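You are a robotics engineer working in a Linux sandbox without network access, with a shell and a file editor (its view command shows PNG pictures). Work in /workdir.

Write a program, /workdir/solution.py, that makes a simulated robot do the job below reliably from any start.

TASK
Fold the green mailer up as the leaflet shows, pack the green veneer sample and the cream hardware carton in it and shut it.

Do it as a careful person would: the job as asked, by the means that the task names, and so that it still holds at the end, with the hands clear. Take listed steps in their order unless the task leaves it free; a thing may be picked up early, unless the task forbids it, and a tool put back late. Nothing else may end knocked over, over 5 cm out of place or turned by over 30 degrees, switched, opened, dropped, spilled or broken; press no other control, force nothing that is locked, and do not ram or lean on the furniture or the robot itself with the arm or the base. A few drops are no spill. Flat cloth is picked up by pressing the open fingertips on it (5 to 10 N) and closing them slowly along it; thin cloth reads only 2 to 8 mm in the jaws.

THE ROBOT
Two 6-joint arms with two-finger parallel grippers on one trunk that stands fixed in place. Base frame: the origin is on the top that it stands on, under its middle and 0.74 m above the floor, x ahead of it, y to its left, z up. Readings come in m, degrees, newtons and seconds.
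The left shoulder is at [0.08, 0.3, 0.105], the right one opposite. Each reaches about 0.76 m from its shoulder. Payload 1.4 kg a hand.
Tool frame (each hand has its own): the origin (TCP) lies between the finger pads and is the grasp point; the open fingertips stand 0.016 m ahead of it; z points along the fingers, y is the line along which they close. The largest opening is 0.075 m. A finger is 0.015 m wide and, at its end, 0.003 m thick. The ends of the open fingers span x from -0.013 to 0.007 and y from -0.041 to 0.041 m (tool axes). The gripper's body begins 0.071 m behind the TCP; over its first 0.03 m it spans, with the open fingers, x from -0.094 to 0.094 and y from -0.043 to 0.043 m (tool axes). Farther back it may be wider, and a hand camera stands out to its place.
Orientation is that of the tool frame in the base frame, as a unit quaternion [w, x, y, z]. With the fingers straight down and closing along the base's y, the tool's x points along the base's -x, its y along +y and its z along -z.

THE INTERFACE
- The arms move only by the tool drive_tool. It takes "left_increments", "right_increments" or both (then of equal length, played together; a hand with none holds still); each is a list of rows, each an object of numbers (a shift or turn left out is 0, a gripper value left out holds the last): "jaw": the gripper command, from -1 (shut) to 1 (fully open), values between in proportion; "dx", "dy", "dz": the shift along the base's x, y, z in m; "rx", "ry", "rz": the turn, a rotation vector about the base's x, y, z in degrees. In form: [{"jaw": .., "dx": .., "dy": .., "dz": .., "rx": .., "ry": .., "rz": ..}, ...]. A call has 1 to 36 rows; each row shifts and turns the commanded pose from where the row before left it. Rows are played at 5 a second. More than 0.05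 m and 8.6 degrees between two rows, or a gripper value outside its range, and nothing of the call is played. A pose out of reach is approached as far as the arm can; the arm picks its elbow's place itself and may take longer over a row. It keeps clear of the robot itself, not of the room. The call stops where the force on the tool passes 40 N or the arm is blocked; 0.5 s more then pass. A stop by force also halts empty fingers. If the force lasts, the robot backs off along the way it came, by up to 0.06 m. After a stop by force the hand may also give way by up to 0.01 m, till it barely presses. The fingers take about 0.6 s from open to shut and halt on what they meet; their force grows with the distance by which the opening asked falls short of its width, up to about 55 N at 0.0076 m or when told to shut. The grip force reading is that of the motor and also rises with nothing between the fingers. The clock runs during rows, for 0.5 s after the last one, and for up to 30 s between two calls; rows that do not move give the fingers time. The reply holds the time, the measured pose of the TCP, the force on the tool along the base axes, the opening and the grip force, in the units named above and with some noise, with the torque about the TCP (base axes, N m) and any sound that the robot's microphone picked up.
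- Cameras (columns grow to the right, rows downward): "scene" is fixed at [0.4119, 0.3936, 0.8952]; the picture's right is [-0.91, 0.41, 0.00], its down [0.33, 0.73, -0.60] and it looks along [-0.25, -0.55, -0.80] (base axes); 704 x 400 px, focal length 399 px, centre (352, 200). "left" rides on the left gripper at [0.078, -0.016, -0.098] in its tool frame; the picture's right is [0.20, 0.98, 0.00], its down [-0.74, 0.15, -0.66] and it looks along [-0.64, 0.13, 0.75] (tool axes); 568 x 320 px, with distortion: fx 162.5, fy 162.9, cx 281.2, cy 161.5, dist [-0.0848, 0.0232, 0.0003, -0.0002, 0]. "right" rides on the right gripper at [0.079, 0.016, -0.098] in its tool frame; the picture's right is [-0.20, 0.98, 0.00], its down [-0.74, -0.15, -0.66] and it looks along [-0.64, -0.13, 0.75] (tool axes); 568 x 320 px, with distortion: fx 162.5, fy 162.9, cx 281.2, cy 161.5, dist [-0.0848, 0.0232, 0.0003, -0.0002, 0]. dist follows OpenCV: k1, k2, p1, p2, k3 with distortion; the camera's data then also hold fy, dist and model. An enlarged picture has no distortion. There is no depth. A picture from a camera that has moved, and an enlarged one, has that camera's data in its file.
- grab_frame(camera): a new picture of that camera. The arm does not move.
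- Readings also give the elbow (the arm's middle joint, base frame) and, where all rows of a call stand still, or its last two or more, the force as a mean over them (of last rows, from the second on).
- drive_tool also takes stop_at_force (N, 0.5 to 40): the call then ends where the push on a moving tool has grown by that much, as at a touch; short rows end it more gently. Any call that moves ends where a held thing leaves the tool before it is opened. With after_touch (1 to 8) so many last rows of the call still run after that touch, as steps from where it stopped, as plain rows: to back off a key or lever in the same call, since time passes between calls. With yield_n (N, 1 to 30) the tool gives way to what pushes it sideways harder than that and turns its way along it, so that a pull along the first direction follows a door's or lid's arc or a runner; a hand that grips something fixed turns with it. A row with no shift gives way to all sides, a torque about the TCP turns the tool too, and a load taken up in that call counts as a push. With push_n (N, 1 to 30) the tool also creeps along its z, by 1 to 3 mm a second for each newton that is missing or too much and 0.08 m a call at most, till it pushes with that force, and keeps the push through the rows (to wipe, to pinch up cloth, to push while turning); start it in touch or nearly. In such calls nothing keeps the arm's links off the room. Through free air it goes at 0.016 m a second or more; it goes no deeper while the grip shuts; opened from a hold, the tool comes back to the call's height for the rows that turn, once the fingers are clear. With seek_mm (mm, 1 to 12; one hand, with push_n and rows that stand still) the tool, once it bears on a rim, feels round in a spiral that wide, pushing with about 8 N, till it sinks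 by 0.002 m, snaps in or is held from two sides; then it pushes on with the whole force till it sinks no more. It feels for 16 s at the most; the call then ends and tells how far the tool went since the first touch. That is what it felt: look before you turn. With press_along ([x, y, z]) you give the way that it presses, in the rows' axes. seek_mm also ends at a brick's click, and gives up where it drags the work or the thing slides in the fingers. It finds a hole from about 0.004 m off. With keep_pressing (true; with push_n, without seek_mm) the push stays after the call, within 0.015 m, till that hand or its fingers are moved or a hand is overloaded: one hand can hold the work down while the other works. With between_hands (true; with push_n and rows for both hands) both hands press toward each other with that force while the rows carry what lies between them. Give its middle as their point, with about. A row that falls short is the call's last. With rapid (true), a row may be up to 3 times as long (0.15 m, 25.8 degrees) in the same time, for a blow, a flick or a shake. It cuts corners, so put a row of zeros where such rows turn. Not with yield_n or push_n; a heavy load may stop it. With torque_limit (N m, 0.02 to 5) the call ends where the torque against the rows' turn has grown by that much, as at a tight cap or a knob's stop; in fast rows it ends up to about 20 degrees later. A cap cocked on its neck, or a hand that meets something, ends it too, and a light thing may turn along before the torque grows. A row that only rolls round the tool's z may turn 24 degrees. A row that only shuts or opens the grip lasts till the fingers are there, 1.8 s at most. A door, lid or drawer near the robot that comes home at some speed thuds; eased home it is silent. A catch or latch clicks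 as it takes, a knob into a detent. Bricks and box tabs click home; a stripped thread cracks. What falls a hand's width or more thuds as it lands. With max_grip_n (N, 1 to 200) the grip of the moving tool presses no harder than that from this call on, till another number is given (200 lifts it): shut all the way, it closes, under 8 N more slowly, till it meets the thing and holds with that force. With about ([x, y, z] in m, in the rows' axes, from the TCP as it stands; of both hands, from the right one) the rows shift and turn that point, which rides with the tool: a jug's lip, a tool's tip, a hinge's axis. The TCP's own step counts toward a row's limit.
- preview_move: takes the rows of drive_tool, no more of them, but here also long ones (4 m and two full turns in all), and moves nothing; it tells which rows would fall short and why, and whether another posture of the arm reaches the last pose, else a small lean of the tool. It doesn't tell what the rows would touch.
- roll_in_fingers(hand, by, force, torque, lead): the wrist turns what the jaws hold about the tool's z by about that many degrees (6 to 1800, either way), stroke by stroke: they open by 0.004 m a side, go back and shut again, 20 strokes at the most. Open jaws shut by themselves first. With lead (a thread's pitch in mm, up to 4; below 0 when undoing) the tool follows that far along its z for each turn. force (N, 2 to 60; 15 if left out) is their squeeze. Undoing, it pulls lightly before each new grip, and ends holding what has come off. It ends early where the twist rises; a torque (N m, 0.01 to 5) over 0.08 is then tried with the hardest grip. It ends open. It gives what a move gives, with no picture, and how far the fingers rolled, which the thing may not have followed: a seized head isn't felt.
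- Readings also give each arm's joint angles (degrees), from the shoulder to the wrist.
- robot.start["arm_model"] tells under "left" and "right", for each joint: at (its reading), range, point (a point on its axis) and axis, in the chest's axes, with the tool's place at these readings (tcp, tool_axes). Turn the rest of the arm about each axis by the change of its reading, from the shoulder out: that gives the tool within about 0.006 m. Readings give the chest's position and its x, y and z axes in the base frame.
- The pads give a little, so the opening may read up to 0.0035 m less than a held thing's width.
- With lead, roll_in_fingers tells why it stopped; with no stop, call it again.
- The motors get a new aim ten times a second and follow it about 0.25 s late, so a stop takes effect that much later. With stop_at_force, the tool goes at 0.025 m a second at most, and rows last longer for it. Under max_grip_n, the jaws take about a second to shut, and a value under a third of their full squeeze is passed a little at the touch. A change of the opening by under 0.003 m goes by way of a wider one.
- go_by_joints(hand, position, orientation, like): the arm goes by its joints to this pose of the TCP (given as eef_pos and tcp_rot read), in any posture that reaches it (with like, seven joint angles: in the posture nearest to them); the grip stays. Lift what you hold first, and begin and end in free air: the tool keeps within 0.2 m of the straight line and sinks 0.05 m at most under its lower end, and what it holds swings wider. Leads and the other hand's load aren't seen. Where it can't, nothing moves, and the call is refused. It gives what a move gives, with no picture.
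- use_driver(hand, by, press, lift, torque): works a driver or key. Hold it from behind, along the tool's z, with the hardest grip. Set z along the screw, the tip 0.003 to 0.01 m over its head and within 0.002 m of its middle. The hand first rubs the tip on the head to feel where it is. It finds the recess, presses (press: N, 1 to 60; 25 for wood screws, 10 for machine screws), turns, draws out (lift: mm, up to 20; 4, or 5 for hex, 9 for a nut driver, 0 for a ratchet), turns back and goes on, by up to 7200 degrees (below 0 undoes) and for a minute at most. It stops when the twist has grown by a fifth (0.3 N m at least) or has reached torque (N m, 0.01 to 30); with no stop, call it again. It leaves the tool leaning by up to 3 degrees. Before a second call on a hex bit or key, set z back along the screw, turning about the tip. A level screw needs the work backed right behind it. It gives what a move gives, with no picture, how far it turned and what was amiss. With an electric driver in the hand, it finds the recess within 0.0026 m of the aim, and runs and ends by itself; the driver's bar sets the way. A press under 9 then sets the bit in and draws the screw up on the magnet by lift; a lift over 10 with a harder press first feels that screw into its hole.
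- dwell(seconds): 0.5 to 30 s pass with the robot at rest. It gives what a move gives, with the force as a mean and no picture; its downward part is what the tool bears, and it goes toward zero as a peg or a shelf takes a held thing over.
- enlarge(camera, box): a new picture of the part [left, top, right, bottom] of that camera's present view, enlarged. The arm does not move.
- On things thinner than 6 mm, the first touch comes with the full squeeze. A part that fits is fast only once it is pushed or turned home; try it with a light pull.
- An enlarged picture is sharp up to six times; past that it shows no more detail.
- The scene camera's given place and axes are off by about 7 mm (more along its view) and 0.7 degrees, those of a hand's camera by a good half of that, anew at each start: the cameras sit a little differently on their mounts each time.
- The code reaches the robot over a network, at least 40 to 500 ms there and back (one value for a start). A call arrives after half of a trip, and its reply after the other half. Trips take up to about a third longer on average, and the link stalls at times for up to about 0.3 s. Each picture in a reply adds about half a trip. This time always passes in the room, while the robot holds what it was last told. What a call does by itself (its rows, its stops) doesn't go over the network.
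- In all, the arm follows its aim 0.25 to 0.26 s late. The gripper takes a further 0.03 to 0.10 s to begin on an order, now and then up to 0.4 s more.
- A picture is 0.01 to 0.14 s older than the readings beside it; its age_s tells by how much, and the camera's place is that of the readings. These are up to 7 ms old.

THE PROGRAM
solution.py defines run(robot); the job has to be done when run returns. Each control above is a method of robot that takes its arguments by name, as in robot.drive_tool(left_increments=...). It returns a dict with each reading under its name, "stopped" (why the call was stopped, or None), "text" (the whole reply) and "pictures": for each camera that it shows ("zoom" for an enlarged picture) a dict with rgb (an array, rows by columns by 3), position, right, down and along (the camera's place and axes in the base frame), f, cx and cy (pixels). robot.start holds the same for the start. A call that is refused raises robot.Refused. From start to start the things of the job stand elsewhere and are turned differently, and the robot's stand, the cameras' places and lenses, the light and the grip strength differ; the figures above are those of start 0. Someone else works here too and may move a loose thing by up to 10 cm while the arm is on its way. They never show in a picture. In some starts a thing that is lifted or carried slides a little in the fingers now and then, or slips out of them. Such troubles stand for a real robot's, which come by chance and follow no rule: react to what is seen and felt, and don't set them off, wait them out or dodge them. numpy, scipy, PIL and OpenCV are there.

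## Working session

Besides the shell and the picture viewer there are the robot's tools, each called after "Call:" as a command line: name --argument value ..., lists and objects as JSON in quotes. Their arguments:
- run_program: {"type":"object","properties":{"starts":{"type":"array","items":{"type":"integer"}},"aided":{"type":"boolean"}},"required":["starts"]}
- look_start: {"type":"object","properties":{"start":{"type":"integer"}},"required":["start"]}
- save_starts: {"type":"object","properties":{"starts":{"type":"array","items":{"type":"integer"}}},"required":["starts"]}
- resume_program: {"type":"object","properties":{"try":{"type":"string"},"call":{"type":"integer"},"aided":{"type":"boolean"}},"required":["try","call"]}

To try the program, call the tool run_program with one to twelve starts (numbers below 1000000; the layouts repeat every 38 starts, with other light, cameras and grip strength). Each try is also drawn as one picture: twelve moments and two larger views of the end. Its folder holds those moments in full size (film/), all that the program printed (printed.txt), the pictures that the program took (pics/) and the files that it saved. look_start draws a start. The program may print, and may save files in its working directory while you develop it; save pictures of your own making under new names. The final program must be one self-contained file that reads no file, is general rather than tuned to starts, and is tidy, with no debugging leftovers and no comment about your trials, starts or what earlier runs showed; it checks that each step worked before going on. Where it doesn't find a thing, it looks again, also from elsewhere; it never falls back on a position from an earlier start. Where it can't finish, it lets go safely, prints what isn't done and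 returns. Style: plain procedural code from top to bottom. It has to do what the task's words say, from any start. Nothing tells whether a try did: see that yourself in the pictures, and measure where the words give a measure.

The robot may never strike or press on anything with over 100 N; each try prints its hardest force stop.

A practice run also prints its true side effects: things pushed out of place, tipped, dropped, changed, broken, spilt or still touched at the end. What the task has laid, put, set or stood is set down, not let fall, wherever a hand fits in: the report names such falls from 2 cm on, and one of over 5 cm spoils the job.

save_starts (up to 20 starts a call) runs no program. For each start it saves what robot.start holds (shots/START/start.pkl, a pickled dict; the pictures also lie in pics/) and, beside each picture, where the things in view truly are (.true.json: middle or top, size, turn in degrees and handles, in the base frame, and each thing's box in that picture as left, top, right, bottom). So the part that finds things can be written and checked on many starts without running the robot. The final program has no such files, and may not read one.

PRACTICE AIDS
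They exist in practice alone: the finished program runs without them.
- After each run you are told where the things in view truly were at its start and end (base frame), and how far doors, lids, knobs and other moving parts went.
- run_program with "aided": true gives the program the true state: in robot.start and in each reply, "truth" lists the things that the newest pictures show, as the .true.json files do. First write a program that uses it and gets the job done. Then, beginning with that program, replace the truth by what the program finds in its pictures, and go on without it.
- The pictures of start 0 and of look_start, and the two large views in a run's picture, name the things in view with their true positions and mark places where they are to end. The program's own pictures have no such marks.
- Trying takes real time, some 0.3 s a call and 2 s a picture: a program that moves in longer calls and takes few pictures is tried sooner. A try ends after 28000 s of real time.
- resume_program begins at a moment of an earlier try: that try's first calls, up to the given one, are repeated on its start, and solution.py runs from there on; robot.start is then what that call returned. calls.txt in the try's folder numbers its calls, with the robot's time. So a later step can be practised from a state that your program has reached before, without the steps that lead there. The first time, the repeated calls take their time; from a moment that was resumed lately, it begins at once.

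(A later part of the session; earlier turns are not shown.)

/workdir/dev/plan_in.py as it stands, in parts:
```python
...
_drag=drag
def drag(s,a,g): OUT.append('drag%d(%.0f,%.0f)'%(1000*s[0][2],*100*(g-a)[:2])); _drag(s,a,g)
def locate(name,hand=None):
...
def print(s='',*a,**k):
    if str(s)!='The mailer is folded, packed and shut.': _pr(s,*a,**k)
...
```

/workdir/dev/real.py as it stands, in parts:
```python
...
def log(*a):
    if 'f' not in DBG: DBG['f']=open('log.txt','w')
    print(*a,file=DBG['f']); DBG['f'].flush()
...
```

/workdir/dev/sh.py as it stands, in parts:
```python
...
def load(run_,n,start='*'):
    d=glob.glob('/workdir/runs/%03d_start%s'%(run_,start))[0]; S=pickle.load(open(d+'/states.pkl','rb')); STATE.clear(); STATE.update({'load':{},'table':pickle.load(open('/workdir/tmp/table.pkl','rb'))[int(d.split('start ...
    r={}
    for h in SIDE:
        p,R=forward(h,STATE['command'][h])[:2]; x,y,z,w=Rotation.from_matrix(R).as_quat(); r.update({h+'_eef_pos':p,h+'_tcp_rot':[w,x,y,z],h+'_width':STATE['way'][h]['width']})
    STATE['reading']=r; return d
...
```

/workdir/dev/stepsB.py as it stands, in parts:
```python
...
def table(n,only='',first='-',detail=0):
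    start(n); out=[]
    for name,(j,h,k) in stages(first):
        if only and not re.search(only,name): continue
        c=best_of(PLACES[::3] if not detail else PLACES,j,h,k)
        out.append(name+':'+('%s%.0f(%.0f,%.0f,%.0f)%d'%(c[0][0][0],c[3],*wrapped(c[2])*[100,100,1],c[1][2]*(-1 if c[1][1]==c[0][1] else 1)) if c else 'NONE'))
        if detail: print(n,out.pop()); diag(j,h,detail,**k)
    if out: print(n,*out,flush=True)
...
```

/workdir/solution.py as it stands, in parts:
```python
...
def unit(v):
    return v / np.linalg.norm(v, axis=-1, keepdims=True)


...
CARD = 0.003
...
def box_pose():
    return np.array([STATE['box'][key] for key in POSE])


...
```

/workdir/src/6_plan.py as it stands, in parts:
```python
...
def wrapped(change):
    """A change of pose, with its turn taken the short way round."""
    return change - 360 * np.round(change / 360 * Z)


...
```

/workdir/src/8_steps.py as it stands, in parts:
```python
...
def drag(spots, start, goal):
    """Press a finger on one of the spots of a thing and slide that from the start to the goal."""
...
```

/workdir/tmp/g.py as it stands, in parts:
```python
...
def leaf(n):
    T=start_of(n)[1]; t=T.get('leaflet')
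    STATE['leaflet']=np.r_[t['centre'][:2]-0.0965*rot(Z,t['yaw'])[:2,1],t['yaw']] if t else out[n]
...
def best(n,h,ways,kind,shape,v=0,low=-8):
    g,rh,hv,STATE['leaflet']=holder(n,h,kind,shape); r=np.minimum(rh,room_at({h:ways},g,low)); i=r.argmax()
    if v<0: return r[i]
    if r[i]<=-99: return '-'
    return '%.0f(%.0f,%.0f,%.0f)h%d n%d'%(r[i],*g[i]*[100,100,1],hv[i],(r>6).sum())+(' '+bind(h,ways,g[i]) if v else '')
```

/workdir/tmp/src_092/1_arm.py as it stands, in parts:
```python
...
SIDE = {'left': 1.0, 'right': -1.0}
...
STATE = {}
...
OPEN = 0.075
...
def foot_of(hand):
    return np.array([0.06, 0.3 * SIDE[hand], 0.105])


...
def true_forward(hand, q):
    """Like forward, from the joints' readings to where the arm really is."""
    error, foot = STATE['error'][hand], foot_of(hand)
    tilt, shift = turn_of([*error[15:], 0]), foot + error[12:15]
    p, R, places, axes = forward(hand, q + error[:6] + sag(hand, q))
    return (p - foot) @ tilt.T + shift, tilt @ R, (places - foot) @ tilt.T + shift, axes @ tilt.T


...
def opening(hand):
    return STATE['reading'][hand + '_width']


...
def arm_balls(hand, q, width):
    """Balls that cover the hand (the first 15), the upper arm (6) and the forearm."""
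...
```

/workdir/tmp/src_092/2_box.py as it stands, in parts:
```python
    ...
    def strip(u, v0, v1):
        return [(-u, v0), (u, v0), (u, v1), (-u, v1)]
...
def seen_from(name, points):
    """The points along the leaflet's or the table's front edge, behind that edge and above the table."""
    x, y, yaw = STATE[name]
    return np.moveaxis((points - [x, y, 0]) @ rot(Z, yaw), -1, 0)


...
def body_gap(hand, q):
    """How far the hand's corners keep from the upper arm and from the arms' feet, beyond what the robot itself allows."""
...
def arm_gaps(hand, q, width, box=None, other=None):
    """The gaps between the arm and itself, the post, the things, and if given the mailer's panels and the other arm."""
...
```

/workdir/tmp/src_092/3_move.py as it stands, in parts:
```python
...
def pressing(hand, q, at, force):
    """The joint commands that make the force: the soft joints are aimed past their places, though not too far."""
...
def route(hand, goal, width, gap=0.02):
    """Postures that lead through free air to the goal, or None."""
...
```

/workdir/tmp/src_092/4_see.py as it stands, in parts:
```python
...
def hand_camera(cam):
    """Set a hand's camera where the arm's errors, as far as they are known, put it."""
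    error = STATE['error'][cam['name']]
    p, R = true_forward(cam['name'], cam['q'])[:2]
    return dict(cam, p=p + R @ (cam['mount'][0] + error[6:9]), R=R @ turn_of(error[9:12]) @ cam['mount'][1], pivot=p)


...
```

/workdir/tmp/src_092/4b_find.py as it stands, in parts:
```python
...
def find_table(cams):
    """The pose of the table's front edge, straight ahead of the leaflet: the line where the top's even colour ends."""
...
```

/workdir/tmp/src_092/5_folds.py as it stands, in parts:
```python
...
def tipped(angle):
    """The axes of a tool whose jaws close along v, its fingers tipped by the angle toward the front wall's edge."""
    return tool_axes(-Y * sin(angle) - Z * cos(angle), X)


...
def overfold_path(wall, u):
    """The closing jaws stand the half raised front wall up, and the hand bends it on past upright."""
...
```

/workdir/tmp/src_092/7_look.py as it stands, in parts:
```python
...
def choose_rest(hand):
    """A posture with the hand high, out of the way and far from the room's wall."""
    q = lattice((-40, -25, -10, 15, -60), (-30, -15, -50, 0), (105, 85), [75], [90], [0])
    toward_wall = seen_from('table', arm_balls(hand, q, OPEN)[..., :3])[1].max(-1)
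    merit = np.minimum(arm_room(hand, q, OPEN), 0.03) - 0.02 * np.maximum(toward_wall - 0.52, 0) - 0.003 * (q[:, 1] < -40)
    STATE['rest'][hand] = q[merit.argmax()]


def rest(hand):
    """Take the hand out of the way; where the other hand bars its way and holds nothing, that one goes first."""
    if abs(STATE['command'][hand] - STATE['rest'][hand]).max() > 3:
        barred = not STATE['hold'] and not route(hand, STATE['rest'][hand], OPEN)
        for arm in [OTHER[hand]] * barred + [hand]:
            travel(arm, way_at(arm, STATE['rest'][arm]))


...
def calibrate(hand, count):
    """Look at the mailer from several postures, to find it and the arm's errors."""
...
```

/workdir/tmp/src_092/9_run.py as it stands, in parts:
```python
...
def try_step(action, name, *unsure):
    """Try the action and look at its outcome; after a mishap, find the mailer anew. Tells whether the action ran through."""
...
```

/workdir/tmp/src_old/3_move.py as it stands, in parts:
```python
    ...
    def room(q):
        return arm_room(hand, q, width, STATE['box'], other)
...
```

```bash
cd /workdir; grep -n "^POST" -A3 src/*.py | cut -c1-220; grep -n "def pinch_path" -A32 src/5_folds.py; cat > tmp/m3.py <<'E'
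exec(open('/workdir/dev/sh.py').read())
load(92,174,201)
for q0 in (-60,-40,-25,-10,0,15,30):
  for q1 in (-30,0):
    q=np.array([q0,q1,105,75,90,0.]); b=arm_balls('left',q,OPEN); a,bh,_=seen_from('table',b[:,:3]); print(q0,q1,(1000*arm_gaps('left',q,OPEN)).round(),(abs(a)+b[:,3]).max().round(3),(bh+b[:,3]).max().round(3))
print(seen_from('table',foot_of('left')))
import re
for d in sorted(glob.glob('/workdir/runs/08[5-9]_*')+glob.glob('/workdir/runs/09*_*')):
    try: L=open(d+'/log.txt').read().splitlines()
    except: continue
    o=[]
    for i,l in enumerate(L):
        if l.strip().startswith('drag3'):
            M=lambda ls:next((np.array(re.search(r'M(-?\d+),(-?\d+),(-?\d+)',x).groups(),int) for x in ls if re.search(r' M-?\d',x)),None)
            a,b=M(L[i::-1]),M(L[i:]); 
            if a is not None and b is not None: o.append('%s@%s>%s'%(l.strip()[5:],','.join(map(str,a)),','.join(map(str,b-a))))
    if o: print(d[-12:],*o[:5])
E
python3 tmp/m3.py
```

```text
src/2_box.py:5:POST = np.array([[min(0, 0.015 - 0.3 * z), 0, z, 0.052 if z < 0.1 else 0.04] for z in np.arange(0.02, 0.9, 0.03)])
src/2_box.py-6-HULL = np.array([[1, 40, 7, 1], [1, -40, 7, 1], [-1, 50, -57, 2], [-1, -50, -57, 2], [-78, 55, -55, 1], [-78, -55, -55, 1],
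src/2_box.py-7-                 [-28, -7, -86, 26], [-63, 0, -102, 15], [-46, 0, -168, 19], [54, -12, -116, 2], [89, -19, -108, 1]]) / 1000
src/2_box.py-8-
8:def pinch_path(wall, u):
9-    """One finger presses beside the front wall's hinge, the other nips its edge, and the hand tips over and back."""
10-    reach = 0.0608 * cos(wall)
11-    outer, wide = -np.sign(tipped(0)[1, 1]), min(OPEN, reach + 0.014)
12-    beside = np.array([u, -0.0615 - reach, 0])
13-    heel = beside + wide * Y + CARD * Z
14-    ways = [step(beside + 0.06 * Z, tipped(-6), wide, outer),
15-            step(beside + 0.008 * Z, tipped(-6), wide, outer, pace=0.02),
16-            step(beside, tipped(-6), wide, outer, -4 * Z, pace=0.004),
17-            step((beside + heel) / 2, tipped(-3.5), wide, 0, -15 * Z)]
18-    for share in (0.25, 0.5, 0.75, 1, 1):
19-        width = wide - share * 0.005
20-        way = step(heel - Y * width / 2 * (1 - 0.6 * share) - 0.001 * Z, tipped(share - 3.5), width, -0.6 * share * outer, -17 * Z)
21-        ways.append(dict(way, width=wide - 0.016 * share))
22-    for angle, press in [(a, 17) for a in np.r_[0, np.linspace(4, 55, 8)]] + [(55, 6), (12, 5)]:
23-        way = step(heel + 0.003 * sin(angle) * Z, tipped(angle), wide - 0.005 - 0.003 * sin(angle), -outer, -press * Z, 0.016)
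24-        ways.append(dict(way, width=wide - 0.022))
25-    return ways + [step(heel + 0.004 * Z, tipped(5), OPEN, -outer), step(heel + 0.07 * Z, tipped(0), OPEN, -outer)]
26-
27-
28-def overfold_path(wall, u):
29-    """The closing jaws stand the half raised front wall up, and the hand bends it on past upright."""
30-    hinge, inner, wide = np.array([u, -0.0565, CARD / 2]), np.sign(tipped(0)[1, 1]), min(OPEN, 0.0608 * cos(wall) + 0.018)
31-    heel = hinge + [0, 0.004, CARD / 2]
32-    ways = [step(heel + height * Z, tipped(0), wide, inner) for height in (0.07, 0.008)]
33-    ways += [step(heel, tipped(0), width, inner, -12 * Z, 0.005) for width in [wide] + [0.003] * 4]
34-    ways += [step(hinge - 0.009 * tipped(angle)[:, 2], tipped(angle), 0, 0, -4 * Z, 0.02) for angle in (0, 46, 46)]
35-    ways += [step(hinge + 0.011 * Z, tipped(-6), width, pace=0.02) for width in (0, 0.04, 0.04, 0.04)]
36-    return ways + [backed_off(ways[-1], 0.07)]
37-
38-
39-def grip(u, v, heading, side, width=0):
40-    """The fingertips either side of the flat card at (u, v), pointing along the heading, the camera to one side."""
-60 -30 [ 66. 104. 118.  42. -36.] 0.798 0.72
-60 0 [  66.  231.  237.   42. -117.] 0.816 0.839
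-40 -30 [ 66. 102. 134.  42.  -2.] 0.74 0.724
-40 0 [  66.  230.  234.   42. -127.] 0.733 0.849
-25 -30 [ 66. 101. 156.  42.  -7.] 0.769 0.721
-25 0 [  66.  229.  230.   42. -107.] 0.727 0.829
-10 -30 [ 66. 101. 184.  42. -33.] 0.795 0.702
-10 0 [ 66. 229. 226.  42. -66.] 0.723 0.788
0 -30 [ 66. 101. 203.  42. -48.] 0.81 0.682
0 0 [ 66. 229. 223.  42. -27.] 0.72 0.749
15 -30 [ 66. 102. 217.  42. -66.] 0.828 0.641
15 0 [ 66. 230. 218.  42.  43.] 0.717 0.679
30 -30 [ 66. 103. 219.  42. -77.] 0.839 0.589
30 0 [ 66. 231. 213.  42.  51.] 0.715 0.608
[-0.668  0.467  0.105]
/086_start11 (0,-4)@27,-41,-47>0,-2,0
/086_start22 (0,6)@26,-22,91>0,3,1 (2,2)@26,-19,92>1,1,0
/086_start25 (4,4)@27,34,-146>2,2,-1
/089_start16 (0,2)@21,-15,102>0,-1,0 (0,2)@21,-16,102>0,1,0 (2,0)@20,-15,102>1,0,0
/089_start21 (0,-4)@26,15,106>1,-3,0
/089_start24 (2,2)@21,-10,57>1,1,0
/089_start45 (2,-4)@25,-32,-15>2,-2,1 (2,-4)@27,-34,-14>2,-3,1 (-3,8)@28,-30,-126>-1,6,-3 (-3,8)@27,-24,-129>-3,4,-11 (-2,8)@24,-20,-140>-2,4,-8
/089_start63 (4,4)@27,35,-146>3,2,0
/089_start65 (0,-2)@27,-39,-37>0,-1,0
/090_start29 (2,0)@24,15,115>1,-1,0
/090_start30 (2,-2)@24,15,73>2,-2,0
/090_start45 (4,-6)@25,-31,-14>3,-4,0 (-4,7)@35,-30,-90>-4,6,-4
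/091_start15 (0,-4)@27,-38,-41>0,-3,1 (0,-2)@27,-41,-40>1,-1,0
/091_start18 (2,22)@22,-17,94>1,13,5
/091_start21 (-6,-20)@26,14,106>-3,-12,-4
/091_start27 (2,-4)@28,-37,-36>2,-3,0
/091_start45 (4,-6)@24,-30,-15>3,-4,0 (2,-4)@27,-34,-15>2,-3,1 (-4,7)@25,-16,-92>-3,5,-4
/091_start75 (0,-2)@27,-40,-34>0,-1,0
092_start201 (2,-8)@25,-36,-47>0,0,0
092_start206 (2,12)@21,-15,102>0,-1,0 (2,12)@20,-16,102>0,0,0 (2,12)@20,-16,102>1,2,1 (2,10)@21,-14,103>0,0,0 (2,10)@21,-14,103>0,0,1
092_start209 (2,-2)@20,19,97>2,-2,-1 (4,0)@18,16,97>2,0,0
092_start216 (-2,6)@24,-2,49>-1,5,0
092_start217 (0,-2)@27,-38,-36>0,-1,0 (0,-2)@27,-39,-36>0,-1,0
```

```bash
cd /workdir && cat dev/real.py dev/stop.py && sed -n 130,146p src/2_box.py && cat > tmp/m4.py <<'E'
exec(open('/workdir/dev/sh.py').read())
T=pickle.load(open('/workdir/tmp/table.pkl','rb')); Lf=pickle.load(open('/workdir/tmp/leaf.pkl','rb'))
o=[]
for n in range(38):
    STATE['table']=T[n]; a,b,_=seen_from('table',np.r_[Lf[n][:2],0]); o.append((b,wrapped(T[n]-Lf[n])[2]))
o=np.array(o); print(np.sort(o[:,0]),np.sort(o[:,1]).round())
o=[]
for d in sorted(glob.glob('/workdir/runs/089_*')+glob.glob('/workdir/runs/09*_*')):
    try: S=pickle.load(open(d+'/states.pkl','rb'))
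    except: continue
    a,b=[pickle.loads(S[n])[0] for n in (8,50)]; r=[]
    for s in (a,b): STATE['table']=s['table']; r+=[100*seen_from('table',np.r_[s['leaflet'][:2],0])[1],wrapped(s['table']-s['leaflet'])[2]]
    o.append(d.split('start')[1]+':%d,%d>%d,%d'%tuple(r))
print(*o)
E
python3 tmp/m4.py
```

```text
# ---- development overlay
import pickle,traceback,time
from PIL import Image
np.set_printoptions(precision=3,suppress=True,linewidth=170)
DBG=dict(tt={},T={},pics=[],n=0,states={},off=np.zeros(3),old=dict(FLAT),v=0,cpu=time.time())
def log(*a):
    if 'f' not in DBG: DBG['f']=open('log.txt','w')
    print(*a,file=DBG['f']); DBG['f'].flush()
TN={'front':'front wall','back':'back wall','lid':'lid','tuck':'tuck flap'}
for t_,s_ in (('+','right'),('-','left')): TN.update({'outer'+t_:s_+' outer wall','top'+t_:s_+' wall top','inner'+t_:s_+' inner wall','front ear'+t_:s_+' front ear','back ear'+t_:s_+' back ear','wing'+t_:s_+' lid wing'})
IN={'veneer sample':'green veneer sample','hardware carton':'cream hardware carton'}
SH=lambda n:''.join(w[0] for w in n.split())+n[-1] if n[-1] in '+-' else n[0].upper()
def tbox(T=None):
    T=T or DBG['T']; m=T['green mailer']
    return dict(FLAT,x=m['centre'][0],y=m['centre'][1],yaw=m['yaw'],**{n:T['green mailer '+t]['now'] for n,t in TN.items() if 'green mailer '+t in T})
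def mine(pose):
    "true pose -> the program's frame"
    o=DBG['off']; return rot(Z,o[2])@(np.array(pose)*[1,1,0])+o+pose[2]*Z
def tpose(n='green mailer'): m=DBG['T'][n]; return np.r_[m['centre'][:2],m['yaw']]
def tstate():
    if 'green mailer' not in DBG['T']: return ''
    b=tbox(); old=DBG['old']; ch=[n for n in NAMES[1:] if abs(b[n]-old[n])>2.4]; old.update({n:b[n] for n in ch}); t=DBG['T']['green mailer']['tilt']
    return ('tilt%d '%t if t>1 else '')+' '.join('%s=%.0f'%(SH(n),b[n]) for n in ch)
def est():
    if 'green mailer' not in DBG['T']: return 'M%.0f,%.0f,%.0f '%tuple(wrapped(box_pose())*[100,100,1])+' '.join('%s%.0f'%(SH(n),STATE['box'][n]) for n in NAMES[1:] if abs(STATE['box'][n]-DBG['old'][n])>5)+(DBG['old'].update(STATE['box']) or '')
    b=tbox(); e=wrapped(box_pose()-mine(tpose()))
    return 'M%.0f,%.0f,%.0f '%tuple(tpose()*[100,100,1])+('STALE ' if DBG.get('stale') else '')+'e%.0f,%.0f,%.0f '%tuple(np.round(e*[1000,1000,1])+0)+tstate()+''.join(' ~%s%.0f'%(SH(n),STATE['box'][n]) for n in NAMES[1:] if abs(STATE['box'][n]-b[n])>(4 if n in DBG.get('uns',()) else 12))
def pause(s): STATE['reading']=STATE['robot'].dwell(seconds=s)
def keep(): DBG['states'][DBG['n']]=pickle.dumps(({k:v for k,v in STATE.items() if k not in('robot','reading','camera','sightings')},DBG['off'],DBG['old']))
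class Spy:
    def __init__(s,r): s.r=r; s.start=r.start; s.Refused=r.Refused; s.upd(r.start)
    def upd(s,r):
        L=r.get('truth') or []
        for x in L: DBG['T'][x['name']]=x
        if L: DBG['stale']='green mailer' not in [x['name'] for x in L] and (DBG.get('stale') or not r.get('pictures'))
    def __getattr__(s,n):
        def f(**k):
            keep(); t0=time.time(); r=getattr(s.r,n)(**k); DBG['tt'][n[:5]]=DBG['tt'].get(n[:5],0)+np.array([1,time.time()-t0]); s.upd(r); DBG['n']+=1
            ex=[l for l in r.get('text','').split('\n') if l and not re.match('time|left_|right_|chest|left joints|right joints|stops so far',l)]
            if ex and n in('drive_tool','dwell'): log('  !',DBG['n'],re.sub(r'\(the readings are.*one|; the commanded pose.*one|, approached as far as the arm can: row \d+','',' | '.join(ex))[:230])
            for c,p in (r.get('pictures') or {}).items(): DBG['pics'].append((DBG['n'],k.get('camera'),p,{a:b for a,b in STATE['reading'].items() if a not in('pictures','truth')},dict(DBG['T']),[f.name for f in traceback.extract_stack()][-6:]))
            return r
        return f
def say(tag,h=None):
    s=''
    if h:
        w=STATE['way'][h]; p,R=true_forward(h,joints(h))[:2]; B=rot(Z,STATE['box']['yaw']); r=STATE['reading']
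        s='%s%sF%sw%.0f'%(h[0],np.round(1000*(p+R@w['at']-w['p']-w['R']@w['at'])@B).astype(int),np.round(np.array(r[h+'_contact_force'])@B).astype(int),1000*opening(h))
    log('  .%d'%DBG['n'],tag,s,tstate())
def shot(name,cam=None): Image.fromarray((snap(cam) if cam else close_up()[0])['rgb'].astype(np.uint8)).save(name+'.png')
def wrap(name,before=None,after=None):
    old=globals()[name]
    def f(*a,**k):
        if before: before(*a,**k)
        try: r=old(*a,**k)
        except Trouble as e:
            if not hasattr(e,'seen'): e.seen=1; log('TROUBLE#%d'%DBG['n'],str(e)[:60],'>'.join(f.name for f in traceback.extract_tb(e.__traceback__) if f.name!='f'))
            raise
        if after: after(r,*a,**k)
        return r
    f.__name__=name; globals()[name]=f
def _cal(r,h,n):
    if 'green mailer' in DBG['T']:
        t=tpose(); d=wrapped(box_pose()-t)[2]; DBG['off']=np.r_[(box_pose()-rot(Z,d)@t)[:2],d]
    log(' cal#%d'%DBG['n'],h[0],len(STATE['sightings']),'off',np.round(DBG['off']*[1000,1000,1],1))
wrap('calibrate',after=_cal)
wrap('measure',after=lambda r,c,u=():(DBG.update(uns=u),log(' l#%d'%DBG['n'],c[0]['name'][0],'%.2f'%r,est())))
for n_ in 'raise_front_wall raise_back_wall overfold_back_wall fold_ear raise_flap roll_first_wall roll_second_wall seat_wall fold_wing lay_lid shut_lid put_in'.split(): wrap(n_,lambda n,*a,k=n_:log('>#%d'%DBG['n'],k,n if n[-1] in'+-' else ''))
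wrap('best_place',after=lambda r,*a,**k:log(' plan %s%.0f(%.0f,%.0f,%.0f)'%(r[0][0][0],r[3],*wrapped(r[2])*[100,100,1]),*r[1][1:]))
wrap('drag',lambda s,a,g:log(' drag%d(%.0f,%.0f)'%(1000*s[0][2],*100*(g-a)[:2])))
wrap('look'); wrap('do_job'); wrap('put_aside'); wrap('see_packed',after=lambda r,*a:log(' in',STATE['packed']))
wrap('locate',after=lambda r,n,h=None:log(' loc#%d'%DBG['n'],n[0],np.round(STATE['items'][n]*[100,100,1]),*(['e',np.round(wrapped(2*(STATE['items'][n]-mine(tpose(IN[n]))))*[500,500,.5])] if IN[n] in DBG['T'] else [])))
wrap('move_item',after=lambda r,n,h,*a:log(' moved#%d'%DBG['n'],n[0],h[0]))
def _mv(r,paths,*a,**k):
    f=[f for f in traceback.extract_stack() if f.name not in('f','_mv','move_hands','move','visit','hold_wall')][-1]
    say(f.name[:2]+str(f.lineno)[-3:],list(paths)[0])
wrap('move_hands',after=_mv)
_run=run
def run(robot):
    try:
        if 'RES' in globals():
            s,DBG['off'],DBG['old']=pickle.loads(RES); STATE.update(s,robot=Spy(robot),reading=robot.start,sightings=[]); DBG['n']=RES_N
            if type(robot).__name__=='Mock':
                for h in SIDE: robot.P[h]=forward(h,STATE['command'][h])[:2]
            pause(0.5); STATE['camera']={n:snap(n) for n in('scene','left','right')}; main()
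        else: _run(Spy(robot))
    except SystemExit: pass
    except Exception: log('\n'.join(l[:140] for l in traceback.format_exc().split('\n') if not re.match(r'\s*[~^]',l))[-260:])
    finally:
        log('END#%d t%.0f real%.0f'%(DBG['n'],STATE['reading']['time'],time.time()-DBG['cpu']),*([' '.join('%s%.0f'%(SH(n),tbox()[n]) for n in NAMES[1:])] if 'green mailer' in DBG['T'] else []))
        log('cpu%.0f'%time.process_time(),*['%s %d:%d'%(k,*v) for k,v in DBG['tt'].items()]); keep(); pickle.dump(DBG['pics'],open('pics.pkl','wb')); pickle.dump(DBG['states'],open('states.pkl','wb'))
wrap('in_order',after=lambda r,*a:STATE.update(order=r))
wrap('straighten_wing',lambda n:log('>#%d'%DBG['n'],'straighten',n))
wrap('lift_free',lambda:log(' LIFT FREE'))
_fh=free_hands
def free_hands():
    try: shot('t%d'%DBG['n'])
    except IndexError: shot('t%d'%DBG['n'],'scene')
    log(' state',tstate()); DBG['tr']=DBG.get('tr',0)+1
    if DBG['tr']>=globals().get('MAXT',6): raise SystemExit
    _fh()
    if box is not None:
        frames = panel_frames(box)
        if hand in STATE['load']:
            p, R = true_forward(hand, q)[:2]
            balls = np.concatenate([balls, with_radii(p[..., None, :] + STATE['load'][hand] @ np.swapaxes(R, -1, -2), [0.022] * 8)], -2)
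            c, r = balls[..., :3], balls[..., 3]
        gaps += [np.delete(card_distance(frames, c, [name]) - r, 15, -1).min(-1) for name in NAMES]
        gaps.append(np.delete(c[..., 2] - r, 15, -1).min(-1) - 0.012)
    if other is not None:
        gaps.append(ball_gap(balls, other) - 0.005)
    return np.stack(gaps, -1)


def arm_room(hand, q, width, box=None, other=None):
    return arm_gaps(hand, q, width, box, other).min(-1)


[0.437 0.45  0.45  0.452 0.464 0.465 0.466 0.466 0.467 0.474 0.475 0.475 0.477 0.477 0.48  0.48  0.48  0.485 0.486 0.486 0.486 0.491 0.491 0.493 0.497 0.497 0.502 0.502
 0.503 0.508 0.509 0.51  0.511 0.511 0.517 0.522 0.525 0.552] [-11.  -9.  -9.  -9.  -7.  -6.  -4.  -4.  -4.  -4.  -4.  -3.  -3.  -3.  -2.  -2.  -2.  -2.  -0.  -0.   1.   2.   2.   3.   3.   4.   4.   4.   5.   5.   5.   6.   7.
   7.   7.   8.   9.  12.]Traceback (most recent call last):
  File "/workdir/tmp/m4.py", line 11, in <module>
    a,b=[pickle.loads(S[n])[0] for n in (8,50)]; r=[]
                      ~^^^
KeyError: 50
```

```bash
cd /workdir && ./ed <<'E'
sub('2','''    """The distance to the leaflet, to the wall behind it and to what stands beside the table."""
    (a, b, z), (aside, behind, _) = seen_from('leaflet', points), seen_from('table', points)
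''','''    """The distance to the leaflet and to the wall behind it."""
    a, b, z = seen_from('leaflet', points)
''','''    return np.min([leaflet, 0.73 - behind, 0.77 - abs(aside)], 0)''','''    return np.minimum(leaflet, 0.73 - seen_from('table', points)[1])''',
'''    """The gaps between the arm and itself, the post, the things, and if given the mailer's panels and the other arm."""''',
'''    """The arm's gaps to what stands beside the table, to itself, the post, the things, and if given the panels and the other arm."""''',
'''    gaps = [body_gap(hand, q), ahead - 0.04,''','''    gaps = [np.delete(0.762 - abs(seen_from('table', c)[0]) - r, [15, 16], -1).min(-1), body_gap(hand, q), ahead - 0.04,''')
sub('3','''def route(hand, goal, width, gap=0.02):
    """Postures that lead through free air to the goal, or None."""''','''def route(hand, goal, width, gap=0.02, aside=0):
    """Postures that lead through free air to the goal, or None. The arm may swing so much farther out beside the table."""''',
'''        return arm_gaps(hand, q, opening(hand) if hand in STATE['load'] else width, STATE['box'], other)
''','''        found = arm_gaps(hand, q, opening(hand) if hand in STATE['load'] else width, STATE['box'], other)
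        found[..., 0] += aside
        return found
''','''route(hand, goal, way['width'], 0.007)
''','''route(hand, goal, way['width'], 0.007) or route(hand, goal, way['width'], 0.007, 0.08)
''')
sub('7','''    for i in np.argsort(scores)[::-1][:6]:
        if route(hand, q[i], OPEN):''','''    best = np.argsort(scores)[::-1]
    for i, limits in [(i, ()) for i in best[:6]] + [(i, (0.007, 0.08)) for i in best[:2]]:
        if route(hand, q[i], OPEN, *limits):''',
'''def find_mailer():''','''def survey(cams):
    """Find the table's edge in these pictures and in the hands', and rest postures that keep clear of the room."""
    STATE['table'] = find_table(cams + [hand_camera(view) for view, *_ in STATE['sightings']])
    for hand in SIDE:
        choose_rest(hand)


def find_mailer():''',
'''        STATE['table'] = find_table([cam, STATE['camera']['scene']])
        for hand in SIDE:
            choose_rest(hand)
''','''        survey([cam, STATE['camera']['scene']])
''','''        calibrate(hand, 5)
        rest(hand)
''','''        calibrate(hand, 5)
        survey([cam, STATE['camera']['scene']])
        rest(hand)
''','''    STATE['table'] = find_table(cams + [hand_camera(view) for view, *_ in STATE['sightings']])
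    for hand in SIDE:
        choose_rest(hand)


def in_sight''','''    survey(cams)


def in_sight''')
sub('4b','np.arange(-0.66, -0.38, 0.004)','np.arange(-0.6, -0.41, 0.004)')
sub('5','''def pinch_path(wall, u):
    """One finger presses beside the front wall's hinge, the other nips its edge, and the hand tips over and back."""''',
'''def pinch_path(wall, u, bias=0):
    """One finger presses beside the front wall's hinge, the more so with a bias; the other nips its edge, and the hand tips over and back."""''',
'tipped(-3.5), wide, 0, -15','tipped(bias - 3.5), wide, 0, -15','tipped(share - 3.5)','tipped(bias + share - 3.5)','np.r_[0, np.linspace(4, 55, 8)]','np.r_[bias, np.linspace(bias + 4, 55, 8)]')
sub('8','''    path = pinch_path(wall, 0.03) if wall < 35 else overfold_path(wall, 0.03)
    options = list(product(SIDE, (1, -1)))
''','''    failed = [tried for tried, angle in STATE['pinches'] if wall < angle + 5]
    bias = (0, 2.5, -1.5, 4.5)[sum(map(bool, failed)) % 4]
    path = pinch_path(wall, 0.03, bias) if wall < 35 else overfold_path(wall, 0.03)
    options = list(product(SIDE, (1, -1)))
''','''    failures = np.array([[sum(tried == option and wall < angle + 5 for tried, angle in STATE['pinches'])] for option in options])
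    merits = rooms - (4 if wall < 5 else 9) * shifted - 10 * np.linalg.norm(shifts, axis=1) - 3 * failures
''','''    failures = np.array([[failed.count(option)] for option in options]) + failed.count(None) * shifted
    merits = rooms - (4 if wall < 5 else 9) * shifted - 10 * np.linalg.norm(shifts, axis=1) - 3 * failures
''','''    if shifted[i]:
        drag(''','''    if shifted[i]:
        STATE['pinches'].append((None, wall))
        drag(''')
sub('9','''        try_step(seat_wall, 'outer' + tag)''','''        any(try_step(seat_wall, 'outer' + tag) for _ in range(3))''')
E
grep -n "arm_gaps" src/*.py | cut -c1-140; ./lt 92 227 | cut -c1-600; ./lt 89 16 | cut -c1-300; ./lt 92 206 100-160 | grep -o "ra816[^;]*\|>#[0-9]*\|M[-0-9,]* e[-0-9,]*" | tr '\n' ' '
cat > tmp/m5.py <<'E'
exec(open('/workdir/dev/sh.py').read())
load(92,174,201); t=time.time()
for a in ((),(0.007,),(0.007,0.08)): print(route('left',STATE['rest']['left'],OPEN,*a),time.time()-t)
for r,n,s in ((92,66,206),(92,82,206),(91,0,18),(91,0,21),(92,0,216)):
    if not n:
        L=open(glob.glob('/workdir/runs/%03d_start%d'%(r,s))[0]+'/log.txt').read(); n=int(re.search(r'drag3.*\n\s*\.(\d+)',L)[1])-2
    load(r,n+1,s); h=STATE['worker']; w=STATE['way'][h]; q=STATE['command'][h]
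    a=pressing(h,q,w['at'],-5*Z); print(s,h,w['p'],'z',w['R'][:,2],'x',w['R'][:,0],q,'depth',true_forward(h,a)[0]-true_forward(h,q)[0])
E
python3 tmp/m5.py
```

```text
src/2_box.py:122:def arm_gaps(hand, q, width, box=None, other=None):
src/2_box.py:144:    return arm_gaps(hand, q, width, box, other).min(-1)
src/3_move.py:194:        found = arm_gaps(hand, q, opening(hand) if hand in STATE['load'] else width, STATE['box'], other)
src/7_look.py:26:    gaps = arm_gaps(hand, q, OPEN, STATE['box'], arm_balls(OTHER[hand], joints(OTHER[hand]), OPEN))
227: #50rafrwa drag3(4,-4) #55rafrwa #64rafrwa #73rafrwa #81rafrwa #119rabawa #133ovbawa l#151 r 0.64 l#154 r 0.68 #164foeaf- #184foeab- #208foeaf+ #226foeab+ #237raflo- #262raflo+ #287rofiwao+ ! 326 heard: click, click #331stw- #344rosewao- ! 351 heard: click, click #355sewao- E#363 A MOVE WAS CUT SHORT #373sewao+ #392puin #417puin #435fowiw+ #450fowiw- l#465 r 0.68 #475lali #496shli END#510 t1496 real2432
16: drag17(-6,0) #76rafrwa #86rafrwa drag3(0,2) #91rafrwa drag3(0,2) #98rafrwa #104rafrwa #110rafrwa E#110 NO HAND REACHES THE FRONT WALL #118rafrwa E#118 NO HAND REACHES THE FRONT WALL #126rafrwa ! 128 stopped in row 15 (right hand): the force on the tool  E#130 A MOVE WAS CUT SHORT #139rafrwa #150
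M21,-14,104 e3,-4,0 >#106 M21,-14,104 e0,4,0 >#111 ra816 r[1 1 1]F[-1 1 -1]w75 M20,-14,104 e-1,0,0 >#117 M20,-15,104 e1,0,0 >#122 ra816 r[1 0 0]F[0 2 -1]w75 M19,-15,103 e-2,0,1 >#128 M19,-15,103 e3,-1,1 >#133 M19,-15,104 e1,2,0 >#138 M19,-15,104 e2,0,0 >#143 M19,-15,104 e2,-4,1 >#148 M19,-15,104 e2,-1,1 >#153 M19,-15,105 e3,0,0 None 0.4468815326690674
None 0.8871731758117676
[array([-39.969, -28.31 ,  94.582,  84.333,  89.502,  -0.085]), array([-18.971, -38.206,  89.488,  84.   ,  92.372,  -6.867]), array([  4.032, -24.472,  89.192,  84.   ,  88.664, -11.545]), array([ 15.,   0., 105.,  75.,  90.,   0.])] 1.0066730976104736
206 right [ 0.142 -0.163  0.058] z [ 0.  0. -1.] x [-0.95   0.313  0.   ] [ 48.853 -22.078 134.497  57.515  92.097  68.127] depth [ 0.001 -0.004 -0.006]
206 right [ 0.137 -0.164  0.058] z [ 0.  0. -1.] x [-0.978 -0.21   0.   ] [ 54.567 -18.507 132.215  56.16   92.137  43.487] depth [ 0.002 -0.002 -0.005]
18 right [ 0.171 -0.174  0.058] z [ 0.  0. -1.] x [-0.897  0.443  0.   ] [ 35.972 -17.873 135.353  62.352  90.986  63.284] depth [ 0.    -0.004 -0.006]
21 left [0.203 0.182 0.058] z [ 0.  0. -1.] x [-0.277  0.961  0.   ] [ 45.341  -8.175 127.503  64.394  90.94  -30.673] depth [-0.001 -0.001 -0.006]
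216 left [0.204 0.019 0.058] z [ 0.  0. -1.] x [0.644 0.765 0.   ] [ 71.424  15.73  100.923  61.178  91.503 -58.316] depth [-0.004  0.001 -0.01 ]
```

```bash
cd /workdir && ./ed <<'E'
sub('8','def drag(spots, start, goal):','def drag(spots, start, goal, force=5):','force=-5 * Z, pace=0.02))','force=-force * Z, pace=0.02))',"press['force'] + 4.5 * unit(","press['force'] + 0.9 * force * unit(",
"drag([[0, 0.045, CARD]], box_pose(), poses[i])","drag([[0, 0.045, CARD]], box_pose(), poses[i], (8, 5, 12)[failed.count(None) % 3])")
E
sed -i "s/lambda s,a,g:log/lambda s,a,g,*k:log/" dev/real.py; sed -i "s/def drag(s,a,g):/def drag(s,a,g,*k):/; s/_drag(s,a,g)/_drag(s,a,g,*k)/" dev/plan_in.py
cat > tmp/x.py <<'E'
MAXT=25
E
python3 -m pyflakes --version 2>/dev/null; time python3 dev/plan.py 7 16; ./mk dev/real.py dev/stop.py tmp/x.py; python3 -c "import ast;ast.parse(open('solution.py').read())"; grep -n "def survey" -A42 src/7_look.py | tail -30; rm -rf tmp/src_093; cp -r src tmp/src_093
```

```text
16 OK L50 drag17(6,-4); 7 OK L63 plac:l4(28,-45,-72)-85 drag16(16,2) drag3(16,-24) plac:l3(29,-40,-60)-85 plac:l4(28,-45,-72)-85 drag3(-3,7) drag3(-3,7) drag3(4,-7); 162-        blanks.append(find_blank(cam))
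163-        seen, score = max(blanks, key=lambda found: found[1])
164-        leaflets.append(find_leaflet(cam, seen))
165-        STATE.update(box=lying_at(seen, FLAT), leaflet=max(leaflets, key=lambda found: found[1])[0], places=[seen])
166-        survey([cam, STATE['camera']['scene']])
167-        for hand in SIDE:
168-            with suppress(Trouble):
169-                rest(hand)
170-    if score < 0.25:
171-        raise Trouble('the mailer is not in view')
172-    close = close_up()
173-    for hand in (nearer_hand(seen), OTHER[nearer_hand(seen)]):
174-        calibrate(hand, 5)
175-        survey([cam, STATE['camera']['scene']])
176-        rest(hand)
177-    R, t = panel_frames(match_green(lying_at(seen, FLAT), close, POSE))['base']
178-    turn = rot(Z, STATE['box']['yaw']) @ R.T
179-    p = box_pose() * [1, 1, 0] + turn @ (cam['p'] - t)
180-    fitted = fit_box(STATE['box'], [dict(close[0], p=p, R=turn @ cam['R'], pivot=p, sigma=[0.007] * 3 + [0.7] * 3)], {})[1][0]
181-    STATE['scene'] = fitted['p'], fitted['R']
182-    cams = [dict(view, p=fitted['p'], R=fitted['R']) for view in (cam, STATE['camera']['scene'])]
183-    STATE['leaflet'] = max((find_leaflet(view, box_pose()) for view in cams), key=lambda found: found[1])[0]
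184-    survey(cams)
185-
186-
187-def in_sight(cam, points):
188-    """Which points on the table the camera sees well."""
189-    uv, ray = project(cam, points), points - cam['p']
190-    sharp = cam['fx'] * -ray[:, 2] / (ray * ray).sum(1) > 220
191-    within = (ray @ cam['R'][:, 2] > 0.05) & (uv > 12).all(1) & (uv < np.subtract(cam['rgb'].shape[1::-1], 12)).all(1)
real	2m39.327s
user	3m16.258s
sys	0m6.464s
```

Call:
run_program --starts '[300,301,302,303,304,305,306,307,308,309,310,311]'

```text
start 300: the program ran to its end; ended at 1174 s after 491 calls; force stops 0; side effects: none; picture: runs/093_start300/film.png
truly, at the start (base frame, m): green mailer middle [0.225, -0.179, 0.002], turned 74.0 degrees; green veneer sample middle [0.101, -0.622, 0.008], turned 65.0 degrees; green mailer inside top [0.221, -0.178, 0.003], turned 74.0 degrees; cream hardware carton middle [0.129, 0.117, 0.009], turned 53.0 degrees; green mailer left front ear middle [0.275, -0.317, 0.002], turned to -0.0 degrees (shut 90.0, open 0.0); green mailer front wall middle [0.309, -0.202, 0.002], turned to 0.0 degrees (shut 90.0, open 0.0); green mailer left outer wall middle [0.19, -0.303, 0.002], turned to -0.0 degrees (shut 90.0, open 0.0); green mailer right front ear middle [0.34, -0.087, 0.002], turned to -0.0 degrees (shut 90.0, open 0.0); green mailer left wall top middle [0.181, -0.335, 0.002], turned to 0.0 degrees (shut 90.0, open 0.0); green mailer left inner wall middle [0.172, -0.367, 0.002], turned to 0.0 degrees (shut 90.0, open 0.0); green mailer right outer wall middle [0.26, -0.055, 0.002], turned to -0.0 degrees (shut 90.0, open 0.0); green mailer left back ear middle [0.11, -0.271, 0.002], turned to 0.0 degrees (shut 90.0, open 0.0); green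 mailer back wall middle [0.141, -0.155, 0.002], turned to -0.0 degrees (shut 90.0, open 0.0); green mailer right inner wall middle [0.278, 0.01, 0.002], turned to 0.0 degrees (shut 90.0, open 0.0); green mailer right back ear middle [0.175, -0.04, 0.002], turned to 0.0 degrees (shut 90.0, open 0.0); green mailer lid middle [0.059, -0.132, 0.002], turned to -0.0 degrees (shut 90.0, open 0.0)
truly, at the end (base frame, m): green mailer left wall top middle [0.257, 0.127, 0.063], turned to 90.2 degrees (shut 90.0, open 0.0); green mailer left outer wall middle [0.257, 0.131, 0.032], turned to 89.6 degrees (shut 90.0, open 0.0); green mailer left inner wall middle [0.256, 0.123, 0.033], turned to 89.1 degrees (shut 90.0, open 0.0); green mailer left lid wing middle [0.256, 0.118, 0.038], turned to 92.3 degrees (shut 90.0, open 0.0); green mailer right wall top middle [0.229, -0.061, 0.063], turned to 89.7 degrees (shut 90.0, open 0.0); green mailer right outer wall middle [0.229, -0.064, 0.032], turned to 89.6 degrees (shut 90.0, open 0.0); green mailer right inner wall middle [0.23, -0.057, 0.033], turned to 89.6 degrees (shut 90.0, open 0.0); green mailer right lid wing middle [0.231, -0.052, 0.038], turned to 92.8 degrees (shut 90.0, open 0.0); green mailer lid middle [0.243, 0.033, 0.06], turned to 91.4 degrees (shut 90.0, open 0.0); green mailer front wall middle [0.186, 0.041, 0.032], turned to 89.3 degrees (shut 90.0, open 0.0); green mailer tuck flap middle [0.19, 0.041, 0.031], turned to 88.1 degrees (shut 90.0, open 0.0)
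truly, parts that move: green mailer left front ear turns from 90 (shut) to 0 (open) degrees: -0 at the start, -0 to 120.2 on the way, 89.5 at the end; green mailer front wall turns from 90 (shut) to 0 (open) degrees: 0 at the start, 0 to 91.2 on the way, 89.3 at the end; green mailer left outer wall turns from 90 (shut) to 0 (open) degrees: -0 at the start, -0 to 92.4 on the way, 89.6 at the end; green mailer right front ear turns from 90 (shut) to 0 (open) degrees: -0 at the start, -0.2 to 89.6 on the way, 89.5 at the end; green mailer left wall top turns from 90 (shut) to 0 (open) degrees: 0 at the start, -0.1 to 97.6 on the way, 90.2 at the end; green mailer left inner wall turns from 90 (shut) to 0 (open) degrees: 0 at the start, -0.1 to 108.4 on the way, 89.1 at the end; green mailer right outer wall turns from 90 (shut) to 0 (open) degrees: -0 at the start, -0 to 89.8 on the way, 89.6 at the end; green mailer left back ear turns from 90 (shut) to 0 (open) degrees: 0 at the start, 0 to 100.9 on the way, 89.5 at the end
The mailer is folded, packed and shut.

start 301: the program ran to its end; ended at 1273 s after 456 calls; force stops 0; side effects: none; picture: runs/093_start301/film.png
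truly, at the start (base frame, m): green mailer middle [0.209, 0.126, 0.002], turned 101.0 degrees; green veneer sample middle [0.189, -0.174, 0.008], turned -122.0 degrees; green mailer inside top [0.205, 0.125, 0.003], turned 101.0 degrees; cream hardware carton middle [0.09, 0.465, 0.009], turned -30.0 degrees; green mailer right front ear middle [0.269, 0.261, 0.002], turned to -0.0 degrees (shut 90.0, open 0.0); green mailer front wall middle [0.294, 0.143, 0.002], turned to 0.0 degrees (shut 90.0, open 0.0); green mailer right outer wall middle [0.184, 0.253, 0.002], turned to -0.0 degrees (shut 90.0, open 0.0); green mailer right wall top middle [0.177, 0.286, 0.002], turned to 0.0 degrees (shut 90.0, open 0.0); green mailer right inner wall middle [0.17, 0.319, 0.002], turned to 0.0 degrees (shut 90.0, open 0.0); green mailer left inner wall middle [0.248, -0.066, 0.002], turned to 0.0 degrees (shut 90.0, open 0.0); green mailer left front ear middle [0.317, 0.025, 0.002], turned to -0.0 degrees (shut 90.0, open 0.0); green mailer right back ear middle [0.101, 0.227, 0.002], turned to 0.0 degrees (shut 90.0, open 0.0); green mailer left wall top middle [0.241, -0.033, 0.002], turned to 0.0 degrees (shut 90.0, open 0.0); green mailer back wall middle [0.124, 0.109, 0.002], turned to -0.0 degrees (shut 90.0, open 0.0); green mailer left outer wall middle [0.234, 0.0, 0.002], turned to -0.0 degrees (shut 90.0, open 0.0); green mailer left back ear middle [0.149, -0.008, 0.002], turned to 0.0 degrees (shut 90.0, open 0.0)
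truly, at the end (base frame, m): green mailer middle [0.247, -0.016, 0.002], turned -75.0 degrees; green veneer sample middle [0.246, -0.023, 0.011], turned -75.0 degrees; cream hardware carton middle [0.244, -0.012, 0.028], turned 105.0 degrees; green mailer right wall top middle [0.271, -0.108, 0.063], turned to 90.0 degrees (shut 90.0, open 0.0); green mailer right outer wall middle [0.272, -0.111, 0.032], turned to 89.6 degrees (shut 90.0, open 0.0); green mailer right lid wing middle [0.27, -0.099, 0.038], turned to 92.1 degrees (shut 90.0, open 0.0); green mailer left wall top middle [0.222, 0.076, 0.063], turned to 90.0 degrees (shut 90.0, open 0.0); green mailer left outer wall middle [0.221, 0.079, 0.032], turned to 89.6 degrees (shut 90.0, open 0.0); green mailer left inner wall middle [0.223, 0.072, 0.033], turned to 89.4 degrees (shut 90.0, open 0.0); green mailer left lid wing middle [0.225, 0.067, 0.038], turned to 92.8 degrees (shut 90.0, open 0.0); green mailer front wall middle [0.192, -0.031, 0.032], turned to 89.2 degrees (shut 90.0, open 0.0); green mailer tuck flap middle [0.195, -0.03, 0.031], turned to 88.2 degrees (shut 90.0, open 0.0); green mailer lid middle [0.247, -0.016, 0.06], turned to 91.3 degrees (shut 90.0, open 0.0)
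truly, parts that move: green mailer right front ear turns from 90 (shut) to 0 (open) degrees: -0 at the start, -0.1 to 104.9 on the way, 89.5 at the end; green mailer front wall turns from 90 (shut) to 0 (open) degrees: 0 at the start, 0 to 91.2 on the way, 89.2 at the end; green mailer right outer wall turns from 90 (shut) to 0 (open) degrees: -0 at the start, -0 to 91.6 on the way, 89.6 at the end; green mailer right wall top turns from 90 (shut) to 0 (open) degrees: 0 at the start, -0.1 to 96.4 on the way, 90 at the end; green mailer right inner wall turns from 90 (shut) to 0 (open) degrees: 0 at the start, -0.1 to 109.5 on the way, 89.4 at the end; green mailer left inner wall turns from 90 (shut) to 0 (open) degrees: 0 at the start, -0.3 to 106.9 on the way, 89.4 at the end; green mailer left front ear turns from 90 (shut) to 0 (open) degrees: -0 at the start, -0.8 to 89.5 on the way, 89.5 at the end; green mailer right back ear turns from 90 (shut) to 0 (open) degrees: 0 at the start, 0 to 95.2 on the way, 89.5 at the end
Put in: the veneer sample is not in the jaws.
The mailer is folded, packed and shut.

start 302: the program ran to its end; ended at 1387 s after 503 calls; force stops 0; side effects: none; picture: runs/093_start302/film.png
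truly, at the start (base frame, m): green mailer middle [0.282, -0.205, 0.002], turned 69.0 degrees; green veneer sample middle [0.109, -0.647, 0.008], turned 31.0 degrees; green mailer inside top [0.279, -0.203, 0.003], turned 69.0 degrees; cream hardware carton middle [0.173, 0.097, 0.009], turned 154.0 degrees; green mailer front wall middle [0.363, -0.236, 0.002], turned to 0.0 degrees (shut 90.0, open 0.0); green mailer left front ear middle [0.319, -0.347, 0.002], turned to -0.0 degrees (shut 90.0, open 0.0); green mailer left outer wall middle [0.235, -0.325, 0.002], turned to -0.0 degrees (shut 90.0, open 0.0); green mailer right front ear middle [0.406, -0.124, 0.002], turned to -0.0 degrees (shut 90.0, open 0.0); green mailer left wall top middle [0.223, -0.356, 0.002], turned to 0.0 degrees (shut 90.0, open 0.0); green mailer left inner wall middle [0.211, -0.387, 0.002], turned to 0.0 degrees (shut 90.0, open 0.0); green mailer right outer wall middle [0.329, -0.084, 0.002], turned to -0.0 degrees (shut 90.0, open 0.0); green mailer back wall middle [0.201, -0.173, 0.002], turned to -0.0 degrees (shut 90.0, open 0.0); green mailer left back ear middle [0.159, -0.285, 0.002], turned to 0.0 degrees (shut 90.0, open 0.0); green mailer right wall top middle [0.341, -0.053, 0.002], turned to 0.0 degrees (shut 90.0, open 0.0); green mailer right inner wall middle [0.354, -0.022, 0.002], turned to 0.0 degrees (shut 90.0, open 0.0); green mailer right back ear middle [0.246, -0.062, 0.002], turned to 0.0 degrees (shut 90.0, open 0.0)
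truly, at the end (base frame, m): green mailer middle [0.3, 0.026, 0.002], turned -85.0 degrees; green veneer sample middle [0.298, 0.029, 0.011], turned -86.0 degrees; green mailer inside top [0.304, 0.026, 0.003], turned -85.0 degrees; cream hardware carton middle [0.298, 0.024, 0.028], turned -86.0 degrees; green mailer left wall top middle [0.292, 0.121, 0.062], turned to 93.0 degrees (shut 90.0, open 0.0); green mailer left front ear middle [0.26, 0.118, 0.031], turned to 89.5 degrees (shut 90.0, open 0.0); green mailer left outer wall middle [0.291, 0.124, 0.032], turned to 89.6 degrees (shut 90.0, open 0.0); green mailer left inner wall middle [0.292, 0.117, 0.032], turned to 86.3 degrees (shut 90.0, open 0.0); green mailer left lid wing middle [0.293, 0.112, 0.038], turned to 93.2 degrees (shut 90.0, open 0.0); green mailer right wall top middle [0.308, -0.069, 0.062], turned to 91.7 degrees (shut 90.0, open 0.0); green mailer right front ear middle [0.277, -0.071, 0.031], turned to 89.5 degrees (shut 90.0, open 0.0); green mailer right outer wall middle [0.309, -0.072, 0.032], turned to 89.6 degrees (shut 90.0, open 0.0); green mailer right inner wall middle [0.308, -0.065, 0.032], turned to 87.7 degrees (shut 90.0, open 0.0); green mailer right lid wing middle [0.308, -0.059, 0.038], turned to 93.2 degrees (shut 90.0, open 0.0); green mailer lid middle [0.3, 0.026, 0.06], turned to 91.4 degrees (shut 90.0, open 0.0); green mailer front wall middle [0.243, 0.021, 0.032], turned to 89.3 degrees (shut 90.0, open 0.0)
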